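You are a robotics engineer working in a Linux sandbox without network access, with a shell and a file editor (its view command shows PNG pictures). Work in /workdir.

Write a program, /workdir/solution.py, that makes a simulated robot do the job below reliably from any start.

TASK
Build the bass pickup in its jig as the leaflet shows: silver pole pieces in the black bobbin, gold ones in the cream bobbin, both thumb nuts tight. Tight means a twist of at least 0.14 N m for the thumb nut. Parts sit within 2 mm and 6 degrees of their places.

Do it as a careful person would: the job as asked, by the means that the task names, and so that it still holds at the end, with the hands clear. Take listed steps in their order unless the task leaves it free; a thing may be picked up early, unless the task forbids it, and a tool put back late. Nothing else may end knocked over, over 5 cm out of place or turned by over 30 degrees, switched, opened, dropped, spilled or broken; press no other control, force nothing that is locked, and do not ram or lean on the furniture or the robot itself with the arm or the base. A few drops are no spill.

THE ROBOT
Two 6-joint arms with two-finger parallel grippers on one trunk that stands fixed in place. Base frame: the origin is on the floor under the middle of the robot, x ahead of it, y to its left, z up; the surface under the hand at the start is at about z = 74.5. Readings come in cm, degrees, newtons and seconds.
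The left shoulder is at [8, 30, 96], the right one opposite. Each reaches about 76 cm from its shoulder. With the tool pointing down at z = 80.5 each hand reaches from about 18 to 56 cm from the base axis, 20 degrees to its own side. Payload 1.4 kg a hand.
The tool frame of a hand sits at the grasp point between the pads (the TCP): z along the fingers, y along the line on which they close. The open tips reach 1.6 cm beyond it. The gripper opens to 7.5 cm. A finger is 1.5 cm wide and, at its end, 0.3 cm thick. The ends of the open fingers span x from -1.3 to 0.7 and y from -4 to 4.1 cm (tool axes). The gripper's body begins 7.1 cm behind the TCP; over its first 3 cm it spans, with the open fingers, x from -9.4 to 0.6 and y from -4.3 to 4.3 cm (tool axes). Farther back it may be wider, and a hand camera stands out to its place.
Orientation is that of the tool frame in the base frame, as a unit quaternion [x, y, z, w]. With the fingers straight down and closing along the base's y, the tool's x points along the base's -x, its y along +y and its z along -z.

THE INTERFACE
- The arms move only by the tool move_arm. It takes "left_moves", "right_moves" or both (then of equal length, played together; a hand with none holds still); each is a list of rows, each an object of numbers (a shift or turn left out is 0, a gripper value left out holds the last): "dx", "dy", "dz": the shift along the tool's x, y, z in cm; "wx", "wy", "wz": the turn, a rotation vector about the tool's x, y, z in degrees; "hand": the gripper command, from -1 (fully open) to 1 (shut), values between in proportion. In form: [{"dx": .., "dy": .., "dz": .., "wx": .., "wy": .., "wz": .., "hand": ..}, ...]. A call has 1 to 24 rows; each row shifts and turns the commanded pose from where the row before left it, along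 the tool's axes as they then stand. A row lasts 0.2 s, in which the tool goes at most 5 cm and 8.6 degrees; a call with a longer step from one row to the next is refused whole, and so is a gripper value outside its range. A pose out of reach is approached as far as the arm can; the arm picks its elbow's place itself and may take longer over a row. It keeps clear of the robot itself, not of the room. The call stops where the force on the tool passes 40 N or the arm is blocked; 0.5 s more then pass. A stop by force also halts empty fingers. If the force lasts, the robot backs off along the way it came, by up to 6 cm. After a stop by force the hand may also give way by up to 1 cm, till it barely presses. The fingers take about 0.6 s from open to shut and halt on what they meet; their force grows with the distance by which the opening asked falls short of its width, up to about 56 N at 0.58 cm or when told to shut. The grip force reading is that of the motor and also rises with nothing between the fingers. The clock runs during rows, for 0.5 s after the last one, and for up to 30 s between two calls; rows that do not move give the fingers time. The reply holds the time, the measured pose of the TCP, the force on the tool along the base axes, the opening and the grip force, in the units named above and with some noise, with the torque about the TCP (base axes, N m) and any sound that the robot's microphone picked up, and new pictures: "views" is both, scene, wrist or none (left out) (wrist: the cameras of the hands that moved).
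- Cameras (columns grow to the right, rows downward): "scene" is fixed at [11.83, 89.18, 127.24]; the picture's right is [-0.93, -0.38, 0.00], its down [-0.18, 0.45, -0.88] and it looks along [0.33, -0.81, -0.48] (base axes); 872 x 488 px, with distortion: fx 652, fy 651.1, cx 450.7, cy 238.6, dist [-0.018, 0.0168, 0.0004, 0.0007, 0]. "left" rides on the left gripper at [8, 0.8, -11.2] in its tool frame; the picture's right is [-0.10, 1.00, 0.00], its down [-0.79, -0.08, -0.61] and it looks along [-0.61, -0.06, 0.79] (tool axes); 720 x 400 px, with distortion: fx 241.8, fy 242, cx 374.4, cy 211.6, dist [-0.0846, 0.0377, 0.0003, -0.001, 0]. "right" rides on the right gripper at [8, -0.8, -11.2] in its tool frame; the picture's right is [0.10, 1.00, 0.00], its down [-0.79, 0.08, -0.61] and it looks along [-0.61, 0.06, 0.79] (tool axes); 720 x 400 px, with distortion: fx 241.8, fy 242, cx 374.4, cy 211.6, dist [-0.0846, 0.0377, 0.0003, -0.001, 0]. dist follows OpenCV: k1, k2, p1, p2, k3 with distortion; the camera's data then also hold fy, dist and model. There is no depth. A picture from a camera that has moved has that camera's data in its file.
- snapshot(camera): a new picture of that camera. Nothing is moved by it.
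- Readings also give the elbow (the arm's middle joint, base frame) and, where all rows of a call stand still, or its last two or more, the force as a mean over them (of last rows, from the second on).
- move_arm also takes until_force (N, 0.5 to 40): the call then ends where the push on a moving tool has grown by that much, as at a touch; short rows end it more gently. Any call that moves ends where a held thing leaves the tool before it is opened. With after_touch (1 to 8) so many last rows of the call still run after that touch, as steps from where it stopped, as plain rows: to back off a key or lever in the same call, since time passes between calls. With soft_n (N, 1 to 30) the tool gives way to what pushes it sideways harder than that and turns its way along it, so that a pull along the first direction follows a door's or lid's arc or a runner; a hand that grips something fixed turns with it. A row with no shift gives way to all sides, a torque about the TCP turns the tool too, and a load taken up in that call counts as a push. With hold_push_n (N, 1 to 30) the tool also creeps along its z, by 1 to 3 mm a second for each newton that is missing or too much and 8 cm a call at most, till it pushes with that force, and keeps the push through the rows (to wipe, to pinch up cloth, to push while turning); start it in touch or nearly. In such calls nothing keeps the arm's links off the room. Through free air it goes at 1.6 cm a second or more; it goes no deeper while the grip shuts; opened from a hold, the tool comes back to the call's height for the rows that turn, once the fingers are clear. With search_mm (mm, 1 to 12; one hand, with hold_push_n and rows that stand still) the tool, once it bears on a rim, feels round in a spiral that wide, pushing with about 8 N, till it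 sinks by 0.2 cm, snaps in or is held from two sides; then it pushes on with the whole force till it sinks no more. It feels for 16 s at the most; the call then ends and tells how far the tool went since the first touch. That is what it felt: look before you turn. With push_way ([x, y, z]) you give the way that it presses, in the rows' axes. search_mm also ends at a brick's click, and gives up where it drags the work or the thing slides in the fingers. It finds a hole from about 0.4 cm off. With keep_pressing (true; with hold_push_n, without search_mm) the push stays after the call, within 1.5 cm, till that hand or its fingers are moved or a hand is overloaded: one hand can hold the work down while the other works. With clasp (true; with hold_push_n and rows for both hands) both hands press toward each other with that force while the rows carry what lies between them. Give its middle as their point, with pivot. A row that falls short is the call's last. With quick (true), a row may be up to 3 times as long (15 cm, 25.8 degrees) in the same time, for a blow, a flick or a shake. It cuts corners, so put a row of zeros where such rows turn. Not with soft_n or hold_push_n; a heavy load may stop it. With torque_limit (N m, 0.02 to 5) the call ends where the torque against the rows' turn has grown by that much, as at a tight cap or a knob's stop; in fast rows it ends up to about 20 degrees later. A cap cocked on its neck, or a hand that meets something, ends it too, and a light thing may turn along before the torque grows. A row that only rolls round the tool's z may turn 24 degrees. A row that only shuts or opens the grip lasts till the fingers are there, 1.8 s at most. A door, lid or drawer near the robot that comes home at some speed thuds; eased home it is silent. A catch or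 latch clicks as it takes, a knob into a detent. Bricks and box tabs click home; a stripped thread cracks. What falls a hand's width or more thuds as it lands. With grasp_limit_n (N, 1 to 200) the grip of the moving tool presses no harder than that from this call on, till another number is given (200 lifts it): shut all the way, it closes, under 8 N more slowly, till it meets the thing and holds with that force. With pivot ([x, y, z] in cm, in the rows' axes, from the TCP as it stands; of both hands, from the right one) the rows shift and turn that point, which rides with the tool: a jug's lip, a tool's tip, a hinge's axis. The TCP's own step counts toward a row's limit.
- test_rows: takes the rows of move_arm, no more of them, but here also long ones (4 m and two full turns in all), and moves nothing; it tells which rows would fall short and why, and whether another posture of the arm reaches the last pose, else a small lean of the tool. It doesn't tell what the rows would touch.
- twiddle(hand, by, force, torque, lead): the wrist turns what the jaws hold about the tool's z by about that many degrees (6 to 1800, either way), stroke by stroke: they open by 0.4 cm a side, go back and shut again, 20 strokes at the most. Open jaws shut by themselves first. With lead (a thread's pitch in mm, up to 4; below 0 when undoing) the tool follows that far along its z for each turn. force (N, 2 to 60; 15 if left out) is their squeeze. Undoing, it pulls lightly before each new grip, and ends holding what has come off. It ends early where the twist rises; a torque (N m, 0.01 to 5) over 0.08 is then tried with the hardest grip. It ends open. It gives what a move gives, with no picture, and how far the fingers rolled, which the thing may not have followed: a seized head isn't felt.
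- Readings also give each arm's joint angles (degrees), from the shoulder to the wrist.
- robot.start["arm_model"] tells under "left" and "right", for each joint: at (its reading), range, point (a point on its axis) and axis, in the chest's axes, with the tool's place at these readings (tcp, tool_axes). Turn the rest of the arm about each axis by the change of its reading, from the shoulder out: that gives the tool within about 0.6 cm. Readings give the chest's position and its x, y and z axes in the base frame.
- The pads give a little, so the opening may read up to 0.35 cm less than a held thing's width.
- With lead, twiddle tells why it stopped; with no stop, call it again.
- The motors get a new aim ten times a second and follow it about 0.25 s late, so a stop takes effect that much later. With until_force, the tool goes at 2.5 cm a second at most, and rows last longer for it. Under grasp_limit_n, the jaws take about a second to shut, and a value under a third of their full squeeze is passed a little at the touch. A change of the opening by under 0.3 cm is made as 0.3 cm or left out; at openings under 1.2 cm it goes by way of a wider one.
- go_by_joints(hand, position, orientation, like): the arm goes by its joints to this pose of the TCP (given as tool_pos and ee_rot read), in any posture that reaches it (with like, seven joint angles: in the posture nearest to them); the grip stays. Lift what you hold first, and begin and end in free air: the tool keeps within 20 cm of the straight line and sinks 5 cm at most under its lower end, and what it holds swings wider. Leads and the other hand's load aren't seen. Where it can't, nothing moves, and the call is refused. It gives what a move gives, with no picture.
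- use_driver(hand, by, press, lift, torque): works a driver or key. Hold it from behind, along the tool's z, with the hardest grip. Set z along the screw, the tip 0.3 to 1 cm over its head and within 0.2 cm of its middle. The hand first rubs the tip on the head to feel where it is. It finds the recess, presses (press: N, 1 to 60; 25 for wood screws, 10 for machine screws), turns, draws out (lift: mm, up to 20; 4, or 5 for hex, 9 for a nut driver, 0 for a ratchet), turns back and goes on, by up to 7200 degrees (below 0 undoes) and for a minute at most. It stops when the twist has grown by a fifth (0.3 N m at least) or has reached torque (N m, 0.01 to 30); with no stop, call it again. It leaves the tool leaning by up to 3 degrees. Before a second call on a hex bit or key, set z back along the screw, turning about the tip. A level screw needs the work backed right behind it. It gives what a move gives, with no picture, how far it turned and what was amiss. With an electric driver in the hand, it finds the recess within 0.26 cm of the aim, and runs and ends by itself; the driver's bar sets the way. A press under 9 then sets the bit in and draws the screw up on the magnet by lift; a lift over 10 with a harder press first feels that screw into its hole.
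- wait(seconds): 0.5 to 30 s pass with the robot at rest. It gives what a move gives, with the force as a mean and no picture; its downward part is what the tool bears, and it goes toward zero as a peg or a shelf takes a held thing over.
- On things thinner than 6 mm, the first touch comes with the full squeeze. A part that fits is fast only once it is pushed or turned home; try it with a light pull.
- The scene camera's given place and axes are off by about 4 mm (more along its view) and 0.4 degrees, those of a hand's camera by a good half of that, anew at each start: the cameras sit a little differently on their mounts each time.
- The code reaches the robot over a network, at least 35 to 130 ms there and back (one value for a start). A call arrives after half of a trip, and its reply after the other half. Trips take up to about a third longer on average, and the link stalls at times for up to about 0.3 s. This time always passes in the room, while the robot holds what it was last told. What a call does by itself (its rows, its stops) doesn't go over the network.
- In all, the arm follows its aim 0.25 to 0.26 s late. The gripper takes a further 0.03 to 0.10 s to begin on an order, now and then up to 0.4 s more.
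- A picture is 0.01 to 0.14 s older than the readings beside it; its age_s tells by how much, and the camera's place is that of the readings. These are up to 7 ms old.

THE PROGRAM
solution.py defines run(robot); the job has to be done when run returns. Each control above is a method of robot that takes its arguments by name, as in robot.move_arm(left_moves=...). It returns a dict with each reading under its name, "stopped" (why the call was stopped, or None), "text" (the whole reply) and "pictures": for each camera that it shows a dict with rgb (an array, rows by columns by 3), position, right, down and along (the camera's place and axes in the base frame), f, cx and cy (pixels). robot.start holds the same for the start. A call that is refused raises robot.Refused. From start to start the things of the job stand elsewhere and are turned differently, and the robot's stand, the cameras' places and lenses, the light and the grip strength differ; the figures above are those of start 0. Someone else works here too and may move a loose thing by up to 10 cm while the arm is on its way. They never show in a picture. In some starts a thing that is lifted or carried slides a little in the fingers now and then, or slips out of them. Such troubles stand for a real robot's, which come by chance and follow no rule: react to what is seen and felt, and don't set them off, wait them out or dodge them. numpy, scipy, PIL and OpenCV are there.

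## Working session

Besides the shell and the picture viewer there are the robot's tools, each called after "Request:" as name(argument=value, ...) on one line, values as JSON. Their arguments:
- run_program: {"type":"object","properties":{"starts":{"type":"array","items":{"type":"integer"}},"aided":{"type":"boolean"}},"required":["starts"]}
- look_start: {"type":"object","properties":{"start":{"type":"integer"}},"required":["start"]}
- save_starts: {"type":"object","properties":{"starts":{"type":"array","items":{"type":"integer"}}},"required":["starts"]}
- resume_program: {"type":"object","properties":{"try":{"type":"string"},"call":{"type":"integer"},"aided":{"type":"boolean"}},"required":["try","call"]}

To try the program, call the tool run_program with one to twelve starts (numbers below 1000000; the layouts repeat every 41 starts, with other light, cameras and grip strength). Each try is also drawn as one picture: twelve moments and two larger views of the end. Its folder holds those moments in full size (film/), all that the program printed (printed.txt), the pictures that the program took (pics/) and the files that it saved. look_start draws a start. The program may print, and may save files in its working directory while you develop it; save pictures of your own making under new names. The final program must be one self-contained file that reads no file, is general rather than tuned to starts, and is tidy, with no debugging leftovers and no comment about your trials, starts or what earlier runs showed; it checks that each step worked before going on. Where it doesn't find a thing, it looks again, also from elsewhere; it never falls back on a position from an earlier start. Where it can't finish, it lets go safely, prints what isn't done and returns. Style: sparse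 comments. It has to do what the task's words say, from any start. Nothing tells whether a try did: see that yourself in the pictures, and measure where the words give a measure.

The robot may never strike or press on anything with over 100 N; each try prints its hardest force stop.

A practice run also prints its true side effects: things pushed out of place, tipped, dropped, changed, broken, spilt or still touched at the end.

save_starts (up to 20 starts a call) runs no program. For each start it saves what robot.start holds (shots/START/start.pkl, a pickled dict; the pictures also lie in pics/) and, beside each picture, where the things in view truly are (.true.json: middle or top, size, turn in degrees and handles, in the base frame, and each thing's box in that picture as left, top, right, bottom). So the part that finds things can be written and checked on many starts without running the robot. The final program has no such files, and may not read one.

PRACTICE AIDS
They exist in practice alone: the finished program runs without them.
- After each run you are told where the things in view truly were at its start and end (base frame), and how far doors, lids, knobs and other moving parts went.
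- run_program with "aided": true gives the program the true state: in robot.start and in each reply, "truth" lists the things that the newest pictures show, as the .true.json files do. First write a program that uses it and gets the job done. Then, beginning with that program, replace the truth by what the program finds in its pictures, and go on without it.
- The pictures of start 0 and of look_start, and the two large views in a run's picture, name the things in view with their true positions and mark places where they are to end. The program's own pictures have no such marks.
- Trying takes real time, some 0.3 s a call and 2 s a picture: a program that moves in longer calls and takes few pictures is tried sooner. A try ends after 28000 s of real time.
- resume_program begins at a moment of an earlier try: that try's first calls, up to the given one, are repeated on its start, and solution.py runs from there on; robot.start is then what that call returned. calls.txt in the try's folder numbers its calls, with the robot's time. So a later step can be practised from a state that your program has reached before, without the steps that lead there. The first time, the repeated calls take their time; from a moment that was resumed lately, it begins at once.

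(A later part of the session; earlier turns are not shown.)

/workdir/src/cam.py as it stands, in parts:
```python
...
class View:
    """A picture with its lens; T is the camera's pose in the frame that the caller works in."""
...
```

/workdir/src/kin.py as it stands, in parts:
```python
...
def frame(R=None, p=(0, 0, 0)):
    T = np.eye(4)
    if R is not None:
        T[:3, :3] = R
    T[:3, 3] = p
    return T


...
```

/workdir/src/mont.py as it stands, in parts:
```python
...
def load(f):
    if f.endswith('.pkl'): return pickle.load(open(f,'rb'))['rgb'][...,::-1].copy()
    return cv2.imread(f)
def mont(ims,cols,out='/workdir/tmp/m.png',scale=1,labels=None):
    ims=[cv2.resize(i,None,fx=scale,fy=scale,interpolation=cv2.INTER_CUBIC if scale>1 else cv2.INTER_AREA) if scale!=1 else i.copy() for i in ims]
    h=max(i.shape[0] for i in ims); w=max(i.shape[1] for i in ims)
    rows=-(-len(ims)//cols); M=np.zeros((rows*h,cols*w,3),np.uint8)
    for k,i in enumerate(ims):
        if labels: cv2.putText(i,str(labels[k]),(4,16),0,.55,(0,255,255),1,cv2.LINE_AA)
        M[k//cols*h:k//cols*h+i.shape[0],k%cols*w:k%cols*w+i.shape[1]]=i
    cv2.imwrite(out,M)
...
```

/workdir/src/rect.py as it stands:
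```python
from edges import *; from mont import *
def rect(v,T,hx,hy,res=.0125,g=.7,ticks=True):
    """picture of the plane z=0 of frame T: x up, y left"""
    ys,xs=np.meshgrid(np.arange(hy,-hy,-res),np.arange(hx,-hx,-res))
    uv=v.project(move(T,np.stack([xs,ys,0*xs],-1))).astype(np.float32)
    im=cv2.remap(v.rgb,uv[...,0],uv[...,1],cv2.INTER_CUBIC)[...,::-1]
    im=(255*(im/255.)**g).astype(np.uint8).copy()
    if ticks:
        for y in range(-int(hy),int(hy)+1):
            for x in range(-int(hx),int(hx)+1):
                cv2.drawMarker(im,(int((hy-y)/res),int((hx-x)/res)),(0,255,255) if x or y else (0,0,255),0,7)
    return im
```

Request:
run_program(starts=[0])

```text
start 0: the program ran to its end; ended at 16 s after 24 calls; force stops 0; side effects: none; picture: runs/010_start0/film.png
truly, at the start (base frame, cm): wound bobbin middle [38.6, 30.0, 76.0], turned 79.0 degrees; pole piece middle [47.1, 21.5, 76.5], turned -180.0 degrees; pole piece middle [35.7, -21.8, 75.6], turned 71.0 degrees; pole piece middle [48.8, 47.9, 75.6], turned 6.0 degrees; pole piece middle [37.8, 20.1, 76.5], turned 158.0 degrees; wound bobbin middle [57.3, 14.7, 76.0], turned 99.0 degrees; pole piece middle [28.6, -11.8, 75.6], turned -88.0 degrees; pole piece middle [30.2, 2.8, 75.6], turned -21.0 degrees; pole piece middle [42.8, 3.8, 76.5], turned 109.0 degrees; pole piece middle [29.2, 14.9, 75.6], turned -11.0 degrees; bass pickup cover middle [60.7, -8.7, 76.4], turned -115.0 degrees; thumb nut middle [48.6, -15.4, 76.4], turned -23.0 degrees; thumb nut middle [46.4, -0.1, 76.5], turned 63.0 degrees; pickup baseplate middle [49.5, 10.0, 78.2], turned -90.0 degrees; pickup kit board middle [49.5, 10.0, 76.1], turned -90.0 degrees; yellow band t-shirt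 middle [51.2, 60.8, 78.0], its own corners (two of the hem, then the upper outer ends) [[55.4, 63.4, 74.6], [51.5, 59.7, 74.6], [39.9, 63.5, 74.6], [48.2, 64.4, 74.6]], the middle of its top edge [48.1, 62.9, 80.3], 16% lying open
truly, at the end (base frame, cm): wound bobbin middle [38.6, 30.0, 76.0], turned 79.0 degrees; pole piece middle [47.1, 21.5, 76.5], turned -180.0 degrees; pole piece middle [35.7, -21.8, 75.6], turned 71.0 degrees; pole piece middle [48.8, 47.9, 75.6], turned 6.0 degrees; pole piece middle [37.8, 20.1, 76.5], turned 158.0 degrees; wound bobbin middle [57.3, 14.7, 76.0], turned 99.0 degrees; pole piece middle [28.6, -11.8, 75.6], turned -88.0 degrees; pole piece middle [30.2, 2.8, 75.6], turned -21.0 degrees; pole piece middle [42.8, 3.8, 76.5], turned 109.0 degrees; pole piece middle [29.2, 14.9, 75.6], turned -11.0 degrees; bass pickup cover middle [60.7, -8.7, 76.4], turned -115.0 degrees; thumb nut middle [48.6, -15.4, 76.4], turned -23.0 degrees; thumb nut middle [46.4, -0.1, 76.5], turned 63.0 degrees; yellow band t-shirt middle [51.2, 60.8, 78.0], its own corners (two of the hem, then the upper outer ends) [[55.4, 63.4, 74.6], [51.5, 59.7, 74.6], [39.9, 63.5, 74.6], [48.2, 64.4, 74.6]], the middle of its top edge [48.1, 62.9, 80.3], 16% lying open; piano eighth octave c key middle [62.6, -52.5, 72.7], slid to -0.0 (shut 0.0, open 1.0)
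truly, parts that move: piano eighth octave c key slides from 0 (shut) to 10 (open) mm: -0 at the start, -0 to -0 on the way, -0 at the end
```

```bash
cd /workdir; cat > tmp/r3.py <<'E'
import sys,glob; sys.path.insert(0,'/workdir/src')
from rect import *
d=sorted(glob.glob('runs/*/'))[-1]; ims=[]
for k,pl,hx,hy,res,cz in ((0,'xz',5.5,8,.0185,-3),(2,'xz',11,16,.037,-8),(3,'yz',5.5,8,.0185,-3),(4,'yz',5.5,8,.0185,-3)):
    p=pickle.load(open(d+f'S{k}.pkl','rb')); v=View(p)
    R=np.array([[0,0,-1],[1,0,0],[0,-1,0]]).T if pl=='xz' else np.array([[0,0,-1],[0,1,0],[1,0,0]]).T
    ims.append(rect(v,p['pose']@frame(R*1.,(-2 if pl=='xz' else 0,0,cz)),hx,hy,res,.55))
mont(ims,2)
E
python3 tmp/r3.py
```

```text
(no output)
```

View /workdir/tmp/m.png

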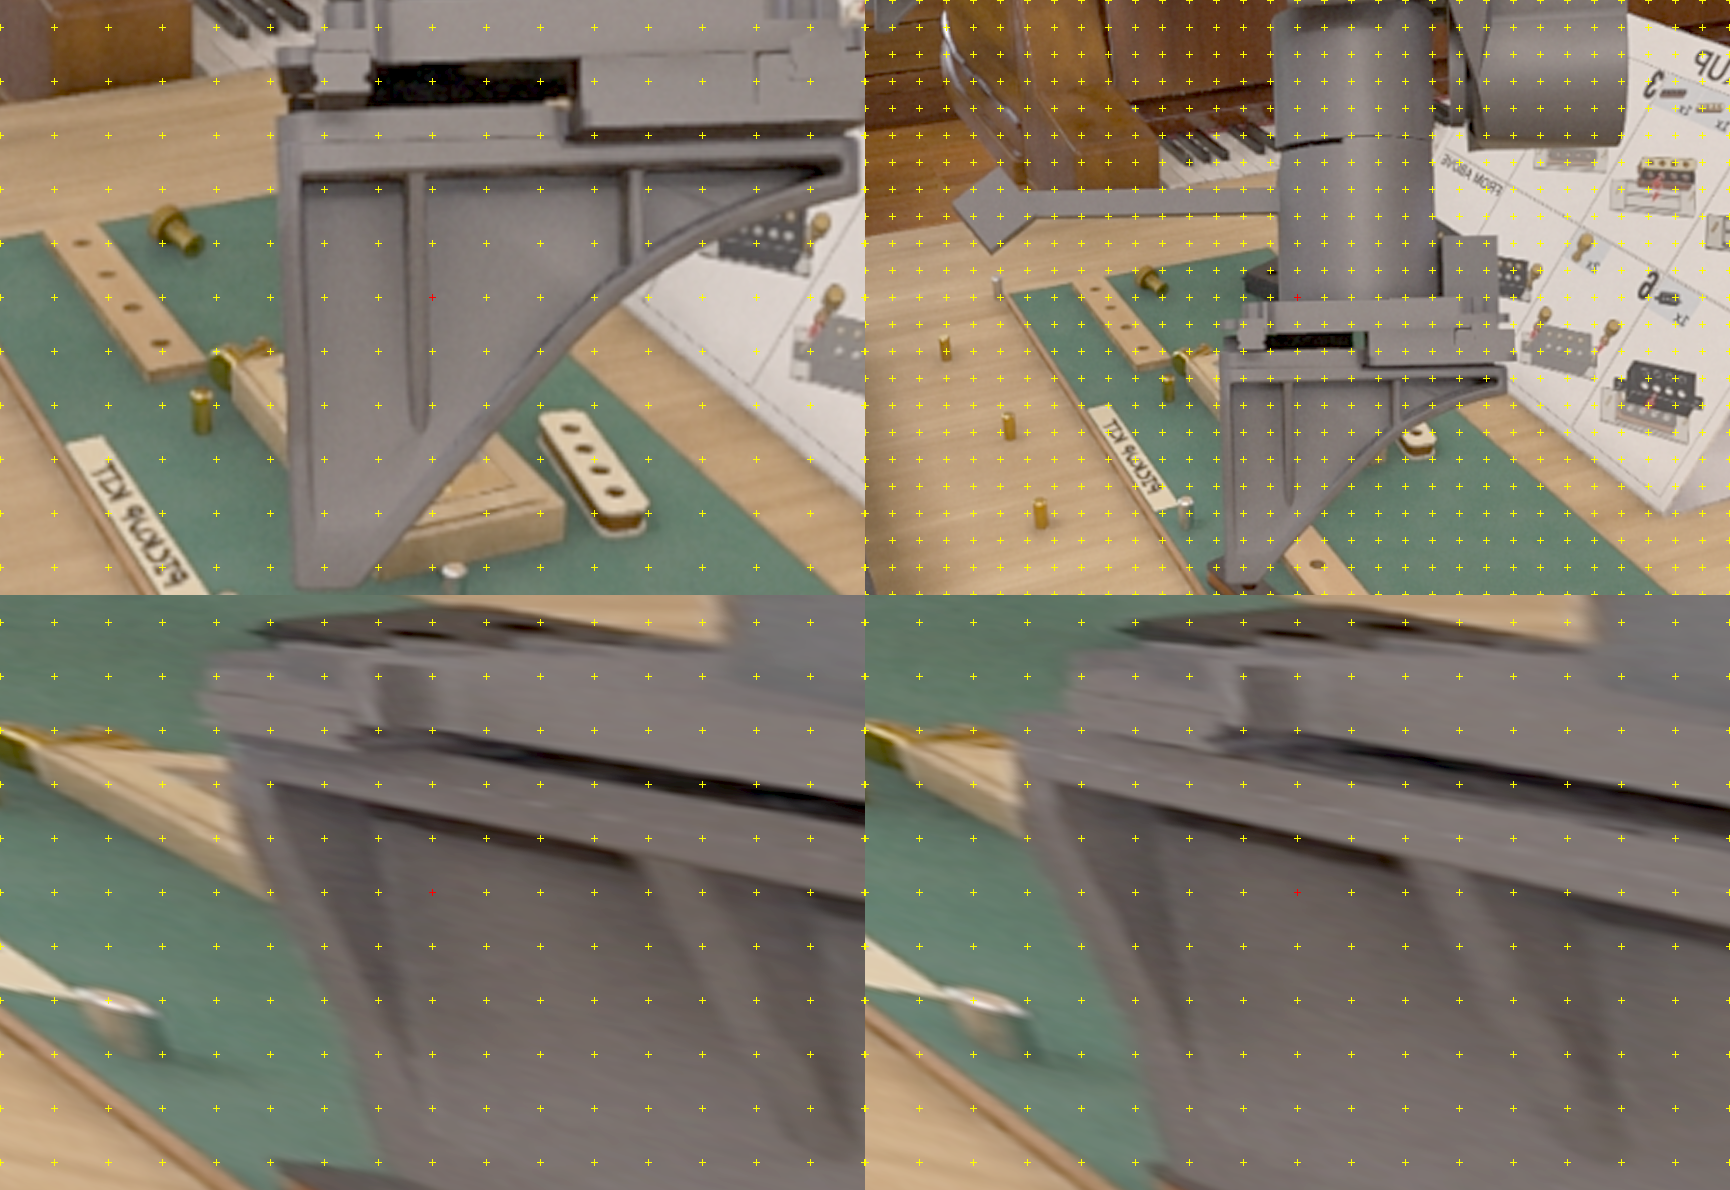

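```bash
cd /workdir; ls; ls runs; cat src/kin.py; cat src/cam.py; cat src/edges.py
```

```text
exp
pics
runs
shots
solution.py
src
start0
tmp
004_start30
005_start0
006_start0
007_start0
008_start0
009_start0
010_start0
import math
import numpy as np
from scipy.spatial.transform import Rotation

SIDE = {"left": 1.0, "right": -1.0}
UPPER, FORE, FORE_BEND = 26.4, math.hypot(24.5, 6.0), math.degrees(math.atan2(6.0, 24.5))
DOWN = np.diag([-1.0, 1.0, -1.0])


def rot(v):
    return Rotation.from_rotvec(np.radians(v)).as_matrix()


def rotvec(R):
    return np.degrees(Rotation.from_matrix(R).as_rotvec())


def frame(R=None, p=(0, 0, 0)):
    T = np.eye(4)
    if R is not None:
        T[:3, :3] = R
    T[:3, 3] = p
    return T


def inv(T):
    return frame(T[:3, :3].T, -T[:3, :3].T @ T[:3, 3])


def tool(yaw=0.0, lean=0.0, side=0.0):
    """Tool axes: fingers down, leaned forward about y, sideways about x, then turned about the vertical."""
    return rot([0, 0, yaw]) @ rot([side, 0, 0]) @ rot([0, -lean, 0]) @ DOWN


def joints(hand, T):
    """Joint angles (yaw, shoulder, elbow, pitch, wag, roll) and the stretch of the arm."""
    R, p = T[..., :3, :3], T[..., :3, 3]
    z = R[..., 2]
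    w = p - 4.4 * R[..., 0] - 16.63 * z - [6.0, 30.0 * SIDE[hand], 96.0]
    a = np.arctan2(w[..., 1], w[..., 0])
    out = np.stack([np.cos(a), np.sin(a), 0 * a], -1)
    lat = np.stack([-np.sin(a), np.cos(a), 0 * a], -1)
    pitch = np.arctan2((z * out).sum(-1), -z[..., 2])
    wag = np.arcsin(np.clip((z * lat).sum(-1), -1, 1))
    r = np.hypot(w[..., 0], w[..., 1]) - 2.0 - 7.4 * np.sin(pitch)
    h = w[..., 2] + 7.4 * np.cos(pitch)
    d = np.hypot(r, h)
    dc = np.clip(d, 2.0, UPPER + FORE - 1e-6)
    bend = np.degrees(np.arccos((dc ** 2 - UPPER ** 2 - FORE ** 2) / (2 * UPPER * FORE)))
    shoulder = np.degrees(np.arctan2(r, h) - np.arccos((dc ** 2 + UPPER ** 2 - FORE ** 2) / (2 * UPPER * dc)))
    elbow = bend + FORE_BEND
    wrist = 180.0 - shoulder - elbow - np.degrees(pitch)
    fwd = out * np.cos(pitch)[..., None] + np.sin(pitch)[..., None] * [0, 0, 1.0]
    roll = np.arctan2(-(R[..., 1] * fwd).sum(-1), -(R[..., 0] * fwd).sum(-1))
    return np.stack([np.degrees(a), shoulder, elbow, wrist, np.degrees(wag), np.degrees(roll)], -1), d


def forward(hand, q, links=False):
    """The tool's pose at joint angles q."""
    a, shoulder, elbow, wrist, wag, roll = q
    T = frame(rot([0, 0, a]), (6.0, 30.0 * SIDE[hand], 96.0))
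    chain = [T]
    for p, w in (((2, 0, 0), (0, shoulder, 0)), ((0, 0, 26.4), (0, elbow - 90, 0)), ((24.5, 0, 6), (0, wrist - 90, 0)),
                 ((0, 0, -7.4), (wag, 0, 0)), ((0, 0, 0), (0, 0, roll))):
        T = T @ frame(rot(w), p)
        chain.append(T)
    T = T @ frame(DOWN, (-4.4, 0, -16.63))
    return (T, chain) if links else T
import cv2
from kin import *


class View:
    """A picture with its lens; T is the camera's pose in the frame that the caller works in."""

    def __init__(self, pic):
        self.rgb = pic["rgb"]
        self.img = cv2.GaussianBlur(self.rgb.astype(np.float32), (0, 0), 0.6)
        self.h, self.w = self.rgb.shape[:2]
        self.f = np.array([pic["f"], pic.get("fy", pic["f"])])
        self.c = np.array([pic["cx"], pic["cy"]])
        self.dist = np.array(pic.get("dist", np.zeros(5)), float)
        R = np.array([pic["right"], pic["down"], pic["along"]], float).T
        self.given = frame(Rotation.from_matrix(R).as_matrix(), pic["position"])
        self.T = self.given.copy()

    def pixels(self, Q):
        z = np.maximum(Q[..., 2], 0.3)
        x, y = np.clip(Q[..., 0] / z, -2.2, 2.2), np.clip(Q[..., 1] / z, -2.2, 2.2)
        k1, k2, p1, p2, k3 = self.dist
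        r2 = x * x + y * y
        g = 1 + r2 * (k1 + r2 * (k2 + r2 * k3))
        u = x * g + 2 * p1 * x * y + p2 * (r2 + 2 * x * x)
        v = y * g + p1 * (r2 + 2 * y * y) + 2 * p2 * x * y
        return np.where((Q[..., 2] > 0.3)[..., None], np.stack([u, v], -1) * self.f + self.c, -1e4)

    def project(self, P, T=None):
        T = self.T if T is None else T
        return self.pixels((np.asarray(P, float) - T[:3, 3]) @ T[:3, :3])

    def rays(self, uv):
        K = np.array([[self.f[0], 0, self.c[0]], [0, self.f[1], self.c[1]], [0, 0, 1]])
        stop = (cv2.TERM_CRITERIA_COUNT, 30, 0)
        n = cv2.undistortPointsIter(np.asarray(uv, float).reshape(-1, 1, 2), K, self.dist, None, None, stop)[:, 0]
        d = np.c_[n, np.ones(len(n))] @ self.T[:3, :3].T
        return d / np.linalg.norm(d, axis=1, keepdims=True)

    def on_plane(self, uv, z):
        d = self.rays(uv)
        return self.T[:3, 3] + d * ((z - self.T[2, 3]) / d[:, 2])[:, None]

    def sample(self, img, uv):
        uv = np.asarray(uv, np.float32)
        m = uv.reshape(-1, uv.shape[-2], 2) if uv.ndim > 2 else uv[None]
        out = cv2.remap(img, m[..., 0], m[..., 1], cv2.INTER_LINEAR, borderMode=cv2.BORDER_REPLICATE)
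        return out.reshape(uv.shape[:-1] + img.shape[2:])
from cam import *


def unit(v):
    v = np.asarray(v, float)
    return v / np.maximum(np.linalg.norm(v, axis=-1, keepdims=True), 1e-9)


def move(T, P):
    return np.asarray(P, float) @ T[:3, :3].T + T[:3, 3]


def segment(a, b, out, step=0.4, margin=0.15):
    """Edge samples as rows of (point, tangent, outward direction)."""
    a, b = np.asarray(a, float), np.asarray(b, float)
    length = np.linalg.norm(b - a)
    n = max(2, int(length / step))
    m = min(margin / length, 0.3)
    P = a + np.linspace(m, 1 - m, n)[:, None] * (b - a)
    return np.stack([P, np.tile((b - a) / length, (n, 1)), np.tile(out, (n, 1))], 1)


def rectangle(x0, x1, y0, y1, z, sign=1.0, step=0.4):
    return np.concatenate([segment((x0, y0, z), (x0, y1, z), (-sign, 0, 0), step), segment((x1, y0, z), (x1, y1, z), (sign, 0, 0), step),
                           segment((x0, y0, z), (x1, y0, z), (0, -sign, 0), step), segment((x0, y1, z), (x1, y1, z), (0, sign, 0), step)])


def circle(centre, r, n=20, sign=1.0):
    a = np.linspace(0, 2 * np.pi, n, endpoint=False)
    d = np.stack([np.cos(a), np.sin(a), 0 * a], 1)
    return np.stack([centre + r * d, d[:, [1, 0, 2]] * [-1, 1, 0], sign * d], 1)


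def box_outline(eye, lo, hi, r=0.0, step=0.4):
    """The silhouette of a box whose edges are rounded by r."""
    ends = np.array([np.add(lo, r), np.subtract(hi, r)])
    out = []
    for k in range(3):
        i, j = (k + 1) % 3, (k + 2) % 3
        for si in (0, 1):
            for sj in (0, 1):
                if ((eye[i] - ends[si, i]) * (2 * si - 1) > 0) == ((eye[j] - ends[sj, j]) * (2 * sj - 1) > 0):
                    continue
                a, b, o = ends[0].copy(), ends[1].copy(), np.zeros(3)
                a[i] = b[i] = ends[si, i]
                a[j] = b[j] = ends[sj, j]
                o[i], o[j] = 2 * si - 1, 2 * sj - 1
                n = unit(np.cross(b - a, a - eye))
                n *= np.sign(n @ o)
                out.append(segment(a + r * n, b + r * n, n, step))
    return np.concatenate(out)


def hits_box(eye, P, lo, hi, upto=1.0):
    d = P - eye
    d = np.where(np.abs(d) < 1e-9, 1e-9, d)
    a, b = (np.asarray(lo) - eye) / d, (np.asarray(hi) - eye) / d
    near, far = np.minimum(a, b).max(-1), np.maximum(a, b).min(-1)
    return (near < far) & (far > 0) & (near < upto)


def greenness(c):
    return (c[..., 1] - c[..., 0]) / (c[..., 1] + c[..., 0] + 12.0)


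def is_felt(c):
    return (greenness(c) > 0.07) & (c[..., 1] > 0.88 * c[..., 2])


def is_wood(c):
    return (greenness(c) < 0.02) & (c[..., 0] > 1.2 * c[..., 2]) & (c[..., 0] > 45)


def felt_border(inner, outer):
    return is_felt(outer) & is_wood(inner)


def in_picture(view, E):
    uv = view.project(E[:, 0])
    t = view.project(E[:, 0] + 0.05 * E[:, 1]) - uv
    n = unit(t[:, ::-1] * [1, -1])
    n *= np.sign(((view.project(E[:, 0] + 0.05 * E[:, 2]) - uv) * n).sum(1))[:, None]
    ok = (uv > 4).all(1) & (uv < [view.w - 5, view.h - 5]).all(1) & (np.linalg.norm(t, axis=1) > 0.03)
    return uv, n, ok


def seek(view, uv, n, reach, gate=None, least=8.0):
    """Offsets along n to the strongest nearby edges, and their contrast."""
    s = np.arange(-reach - 2.5, reach + 2.51, 0.5)
    at = uv[:, None] + s[None, :, None] * n[:, None]
    side = 0.8 * n[:, None, ::-1] * [1, -1]
    prof = (view.sample(view.img, at) + view.sample(view.img, at + side) + view.sample(view.img, at - side)) / 3
    g = np.linalg.norm(prof[:, 6:-2] - prof[:, 2:-6], axis=2)
    mid = g[:, 1:-1]
    score = mid * (mid >= g[:, :-2]) * (mid > g[:, 2:]) * (mid > least)
    if gate is not None:
        score = score * gate(prof[:, :-10], prof[:, 10:])
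    k = np.argmax(np.sqrt(score) / (1 + (s[5:-5] / (0.7 * reach)) ** 2), 1)
    i = np.arange(len(k))
    a, b, c = g[i, k], g[i, k + 1], g[i, k + 2]
    return s[5:-5][k] + 0.25 * np.clip((a - c) / np.minimum(a - 2 * b + c, -1e-6), -1, 1), score[i, k]
```

```bash
cd /workdir; cat src/dev.py; cat src/mont.py; cat src/rect.py; cat tmp/ba.py; cat tmp/tab.py; cat tmp/err2.py
```

```text
import pickle, time
from kin import *
np.set_printoptions(precision=2,suppress=True,linewidth=200)
class Arm:
    def __init__(s, robot, hand):
        s.robot, s.hand = robot, hand
        s.take(robot.start); s.cmd = s.pose.copy(); s.n=0
    def take(s, r):
        s.r = r; h=s.hand
        s.pose = frame(Rotation.from_quat(r[h+'_ee_rot']).as_matrix(), r[h+'_tool_pos'])
        s.force=np.array(r[h+'_ft_force']); s.torque=np.array(r[h+'_wrist_torque']); s.width=r[h+'_grip_width']
    def rows(s, T, step=3.0, turn=8.0, start=None):
        A = s.cmd if start is None else start
        w = rotvec(A[:3,:3].T @ T[:3,:3]); d = T[:3,3]-A[:3,3]
        n = max(1, math.ceil(max(np.linalg.norm(d)/step, np.linalg.norm(w)/turn)))
        return [frame(A[:3,:3] @ rot(w*k/n), A[:3,3]+d*k/n) for k in range(1,n+1)]
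    def play(s, poses, hand=None, **kw):
        for i in range(0,len(poses),24):
            rows=[]
            for T in poses[i:i+24]:
                D = inv(s.cmd) @ T; w = rotvec(D[:3,:3])
                row=dict(zip(('dx','dy','dz','wx','wy','wz'), map(float,[*D[:3,3],*w])))
                if hand is not None: row['hand']=hand
                rows.append(row); s.cmd=T
            s.take(s.robot.move_arm(**{s.hand+'_moves':rows}, **kw))
            if s.r['stopped']:
                print('STOPPED', s.r['stopped']); s.cmd=s.pose.copy(); break
        return s.r
    def go(s, T, step=3.0, turn=8.0, **kw):
        return s.play(s.rows(T,step,turn), **kw)
    def show(s, tag=''):
        e=s.pose[:3,3]-s.cmd[:3,3]
        print(tag, s.r['time_s'], 'p',s.pose[:3,3],'err',e,'dq',joints(s.hand,s.pose)[0]-joints(s.hand,s.cmd)[0],'F',s.force,'M',s.torque,'w',s.width,s.r[s.hand+'_grip_force'])
    def snap(s, name, cam=None):
        cam=cam or s.hand
        r=s.robot.snapshot(camera=cam)
        p=dict(r['pictures'][cam]); p['pose']=s.pose; p['cmd']=s.cmd; p['hand']=s.hand; p['truth']=r.get('truth'); p['width']=s.width
        pickle.dump(p,open(f'{name}.pkl','wb'))
        return p
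def ok(hand,T,m=3):
    q,d=joints(hand,T)
    return d<51.2 and abs(q[3])<88-m and abs(q[5])<118-m and abs(q[4])<85 and q[1]<115 and q[2]<170
def cam_tool(hand, target, dist, yaw, tilt):
    """tool pose whose camera looks at target from dist; tilt = lean of the tool; target appears in upper picture"""
    R=tool(yaw,tilt); c=np.array([8,.8*SIDE[hand],-11.2])
    ray=R@np.array([-.3,0,.954])
    return frame(R, np.array(target)-ray*dist-R@c)
import cv2, numpy as np, pickle, sys
def load(f):
    if f.endswith('.pkl'): return pickle.load(open(f,'rb'))['rgb'][...,::-1].copy()
    return cv2.imread(f)
def mont(ims,cols,out='/workdir/tmp/m.png',scale=1,labels=None):
    ims=[cv2.resize(i,None,fx=scale,fy=scale,interpolation=cv2.INTER_CUBIC if scale>1 else cv2.INTER_AREA) if scale!=1 else i.copy() for i in ims]
    h=max(i.shape[0] for i in ims); w=max(i.shape[1] for i in ims)
    rows=-(-len(ims)//cols); M=np.zeros((rows*h,cols*w,3),np.uint8)
    for k,i in enumerate(ims):
        if labels: cv2.putText(i,str(labels[k]),(4,16),0,.55,(0,255,255),1,cv2.LINE_AA)
        M[k//cols*h:k//cols*h+i.shape[0],k%cols*w:k%cols*w+i.shape[1]]=i
    cv2.imwrite(out,M)
if __name__=='__main__':
    mont([load(f) for f in sys.argv[3:]],int(sys.argv[1]),scale=float(sys.argv[2]),labels=[f.split('/')[-1] for f in sys.argv[3:]])
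def crop(f,x0,y0,x1,y1,g=1.0):
    im=load(f)[y0:y1,x0:x1]
    return (255*(im/255.)**g).astype(np.uint8)
from edges import *; from mont import *
def rect(v,T,hx,hy,res=.0125,g=.7,ticks=True):
    """picture of the plane z=0 of frame T: x up, y left"""
    ys,xs=np.meshgrid(np.arange(hy,-hy,-res),np.arange(hx,-hx,-res))
    uv=v.project(move(T,np.stack([xs,ys,0*xs],-1))).astype(np.float32)
    im=cv2.remap(v.rgb,uv[...,0],uv[...,1],cv2.INTER_CUBIC)[...,::-1]
    im=(255*(im/255.)**g).astype(np.uint8).copy()
    if ticks:
        for y in range(-int(hy),int(hy)+1):
            for x in range(-int(hx),int(hx)+1):
                cv2.drawMarker(im,(int((hy-y)/res),int((hx-x)/res)),(0,255,255) if x or y else (0,0,255),0,7)
    return im
import sys; sys.path.insert(0,'/workdir/src')
from edges import *; from mont import *
import pickle,glob
np.set_printoptions(precision=3,suppress=True,linewidth=200)
G=dict(fx0=-13.1,fx1=13.1,fy=30.6,lx0=-13.1,lx1=-11.3,ly=7.5,rx0=-7.5,rx1=-4.5,ry0=11.5,ry1=28.5,rz=76.2,hx=-6.0,h0=14.0,hp=4.2,hr=.53,jx=4.4,jy=8.5,jz=77.4,jr=.2,kx=4.05,ky=8.15,kz=77.7,px=2.83,py=6.93,pz=77.7)
def model(g,eye,fine=True):
    boxes=[((g['rx0'],g['ry0'],75.4),(g['rx1'],g['ry1'],g['rz']),0),((g['rx0'],-g['ry1'],75.4),(g['rx1'],-g['ry0'],g['rz']),0),((-g['jx'],-g['jy'],75.4),(g['jx'],g['jy'],g['jz']),g['jr']),((-g['kx'],-g['ky'],77.0),(g['kx'],g['ky'],g['kz']),0)]
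    def seg(a,b,o,n):
        a,b=np.array(a,float),np.array(b,float); P=a+np.linspace(.03,.97,n)[:,None]*(b-a); return np.stack([P,np.tile(unit(b-a),(n,1)),np.tile(o,(n,1))],1)
    parts=[(rectangle(g['fx0'],g['fx1'],-g['fy'],g['fy'],75.4,-1,.6),0),(rectangle(g['lx0'],g['lx1'],-g['ly'],g['ly'],75.4),0)]
    parts+=[(box_outline(eye,lo,hi,r),0) for lo,hi,r in boxes]
    if fine:
        parts+=[(circle(np.array([g['hx'],s*(g['h0']+k*g['hp']),g['rz']]),g['hr'],12),1) for s in (1,-1) for k in range(4)]
        parts+=[(rectangle(-g['px'],g['px'],-g['py'],g['py'],g['pz']),2)]
    E=np.concatenate([p for p,k in parts]); K=np.concatenate([np.full(len(p),k) for p,k in parts])
    return E,K,boxes
import edges
_seg=edges.segment
def fixseg(a,b,out,step=.4,margin=.15):
    a,b=np.asarray(a,float),np.asarray(b,float); L=np.linalg.norm(b-a)
    n=3 if L<1.2 else 5 if L<2.5 else 8 if L<4.5 else 20 if L<11 else 40 if L<20 else 60
    m=min(margin/L,.3); P=a+np.linspace(m,1-m,n)[:,None]*(b-a)
    return np.stack([P,np.tile((b-a)/L,(n,1)),np.tile(out,(n,1))],1)
edges.segment=fixseg
def measure(v,g,reach,fine):
    eye=v.T[:3,3]; E,K,boxes=model(g,eye,fine)
    uv,n,ok=in_picture(v,E)
    Q=E[:,0]+E[:,2]*.15
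    for lo,hi,r in boxes: ok&=~(hits_box(eye,Q,lo,hi,5)&(K==0))
    off=np.zeros(len(E)); c=np.zeros(len(E))
    for k,gate in ((0,felt_border),(1,lambda i,o:is_wood(o)&(i[...,0]<.7*o[...,0])),(2,lambda i,o:is_wood(o)&(i[...,2]/i[...,0].clip(1)>o[...,2]/o[...,0].clip(1)+.1))):
        m=ok&(K==k)
        if m.any(): off[m],c[m]=seek(v,uv[m],n[m],reach,gate)
    m=c>0
    return m,uv[m]+off[m,None]*n[m],n[m],E,K,off[m]
def step(T,x): return T@frame(rot(x[:3]),x[3:6])
def fit(v,g,reaches):
    for reach in reaches:
        m,q,n,E,K,_=measure(v,g,reach,reach<5); P=E[m,0]
        for it in range(4):
            f=lambda x:((v.project(P,step(v.T,x))-q)*n).sum(1)
            r=f(np.zeros(6)); J=np.stack([(f(np.eye(6)[i]*.01)-r)/.01 for i in range(6)],1)
            w=1/(1+(r/(reach*(.5 if it<2 else .2)))**2)
            v.T=step(v.T,-np.linalg.solve(J.T@(J*w[:,None])+np.diag([1,1,1,10,10,10])*reach,J.T@(w*r)))
    return m.sum(),np.median(np.abs(r))
if __name__=='__main__':
  V=[]
  for f in sorted(glob.glob('runs/00[67]_start0/v*.pkl')):
    p=pickle.load(open(f,'rb')); v=View(p); v.p=p; v.name=f[5:8]+f[-7:-4]; v.T=frame(None,(-49.5,-10,0))@v.given; v.T0=v.T.copy()
    n,e=fit(v,G,(40,30,20,12,8,5,3,3)); 
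    if n>150 and e<1.0: V.append(v)
    else: print('drop',v.name,n,e)
  names=[k for k in G if k not in ('hp','hx','kz')]
  bias=np.zeros(3)
  for outer in range(5):
    H=np.zeros((len(names)+3,)*2); b=np.zeros(len(names)+3); store=[]
    for v in V:
        m,q,n,E,K,_=measure(v,G,3 if outer<3 else 2,True); eye=v.T[:3,3]
        def f(x,g=None):
            P=E[m,0]
            if g is not None:
                E2=model(g,eye)[0]
                if len(E2)==len(E): P=E2[m,0]
            return ((v.project(P,step(v.T,x))-q)*n).sum(1)+bias[K[m]]
        r=f(np.zeros(6)); J=np.stack([(f(np.eye(6)[i]*.01)-r)/.01 for i in range(6)],1)
        Jg=np.stack([(f(np.zeros(6),{**G,k:G[k]+.002})-r)/.002 for k in names]+[(K[m]==i)*1. for i in range(3)],1)
        w=1/(1+(r/.4)**2); A=J.T@(J*w[:,None]); B=J.T@(Jg*w[:,None]); Ai=np.linalg.inv(A)
        H+=Jg.T@(Jg*w[:,None])-B.T@Ai@B; b+=Jg.T@(w*r)-B.T@Ai@(J.T@(w*r)); store.append((Ai,B,J.T@(w*r),np.median(abs(r))))
    d=-np.linalg.solve(H+np.eye(len(b))*5,b)
    for k,x in zip(names,d): G[k]+=x
    bias+=d[-3:]
    for v,(Ai,B,c,_) in zip(V,store): v.T=step(v.T,-Ai@(c+B@d))
    print(outer,np.mean([s[3] for s in store]),bias)
  print({k:round(float(x),3) for k,x in G.items()})
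  pickle.dump((G,[(v.name,v.T,v.T0,v.p) for v in V]),open('tmp/ba.pkl','wb'))
  ims=[]
  for v in V[1::6]:
    m,q,n,E,K,off=measure(v,G,3,True); im=v.rgb[...,::-1].copy()
    for a,o in zip(q,off): cv2.circle(im,tuple(np.int32(a*8)),8,(0,255,0) if abs(o)<.6 else (0,0,255),-1,cv2.LINE_AA,3)
    ims.append(im)
  mont(ims[:6],2)
import json, numpy as np, pickle,sys
def things(i):
    out={}
    for c in ('scene','left','right'):
        for t in json.load(open(f'shots/{i}/pics/000_{c}.true.json'))['things']:
            out[(t['name'],tuple(t['centre']))]=t
    return list(out.values())
if __name__=='__main__':
  for i in range(41):
    T=things(i)
    s=pickle.load(open(f'shots/{i}/start.pkl','rb'))
    def f(n):
        return ' '.join(f"({t['centre'][0]:.0f},{t['centre'][1]:.0f},{t['centre'][2]:.1f}"+(f" y{t['yaw']:.0f}" if n!='pole piece' or t['tilt'] else '')+(f" T{t['tilt']}" if t['tilt'] else '')+")" for t in T if t['name']==n)
    print(i,'base',f('pickup baseplate'),'bob',f('wound bobbin'),'cov',f('bass pickup cover'),'nut',f('thumb nut'))
    print('   pole',f('pole piece'), set(t['name'] for t in T)-{'pickup baseplate','wound bobbin','bass pickup cover','thumb nut','pole piece','pickup kit board','yellow band t-shirt'})
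import sys; sys.path.insert(0,'/workdir/src')
from edges import *
import pickle
from scipy.optimize import least_squares
np.set_printoptions(precision=2,suppress=True,linewidth=200)
G,V=pickle.load(open('tmp/ba.pkl','rb'))
B=frame(None,(49.5,10,0))
AX=[2,1,1,1,0,2]
def grav(hand,q):
    T,ch=forward(hand,q,True)
    pts=[(ch[1][:3,3]+ch[2][:3,3])/2,(ch[2][:3,3]+ch[3][:3,3])/2,ch[4][:3,3],move(T,[-4.4,0,-11])]; ms=[1.3,1.0,.7,.9]; first=[1,2,3,5]
    tau=np.zeros(6)
    for j in range(6):
        for p,m,f in zip(pts,ms,first):
            if j<=f: tau[j]+=np.cross(p-ch[j][:3,3],[0,0,-9.81*m])@ch[j][:3,AX[j]]/100
    return tau
for hand in SIDE:
    D=[(n,T,T0,p) for n,T,T0,p in V if p['hand']==hand]
    C=inv(D[0][3]['pose'])@B@D[0][2]
    Q=[joints(hand,p['pose'])[0] for n,T,T0,p in D]; TAU=[grav(hand,q) for q in Q]; TT=[B@T@inv(C) for n,T,T0,p in D]
    for mode in ('E','Eq','Eqg'):
        def res(x,raw=False):
            out=[]
            for q,tau,Tt in zip(Q,TAU,TT):
                T=forward(hand,q+x[6:12]*('q' in mode)+x[12:18]*tau*('g' in mode))@frame(rot(x[:3]),x[3:6])
                out.append(np.r_[(Tt[:3,3]-T[:3,3])*10,rotvec(Tt[:3,:3]@T[:3,:3].T)*3])
            return np.array(out) if raw else np.r_[np.ravel(out),x*.1]
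        r=least_squares(res,np.zeros(18),loss='soft_l1'); e=res(r.x,True)
        print(hand,mode,r.x,'rms mm,deg',np.sqrt((e**2).mean(0))/[1,1,1,3,3,3])
    for (n,*_),x,q in zip(D,e,Q): print(n,x/[1,1,1,3,3,3],q.round()) if hand=='left' else 0
```

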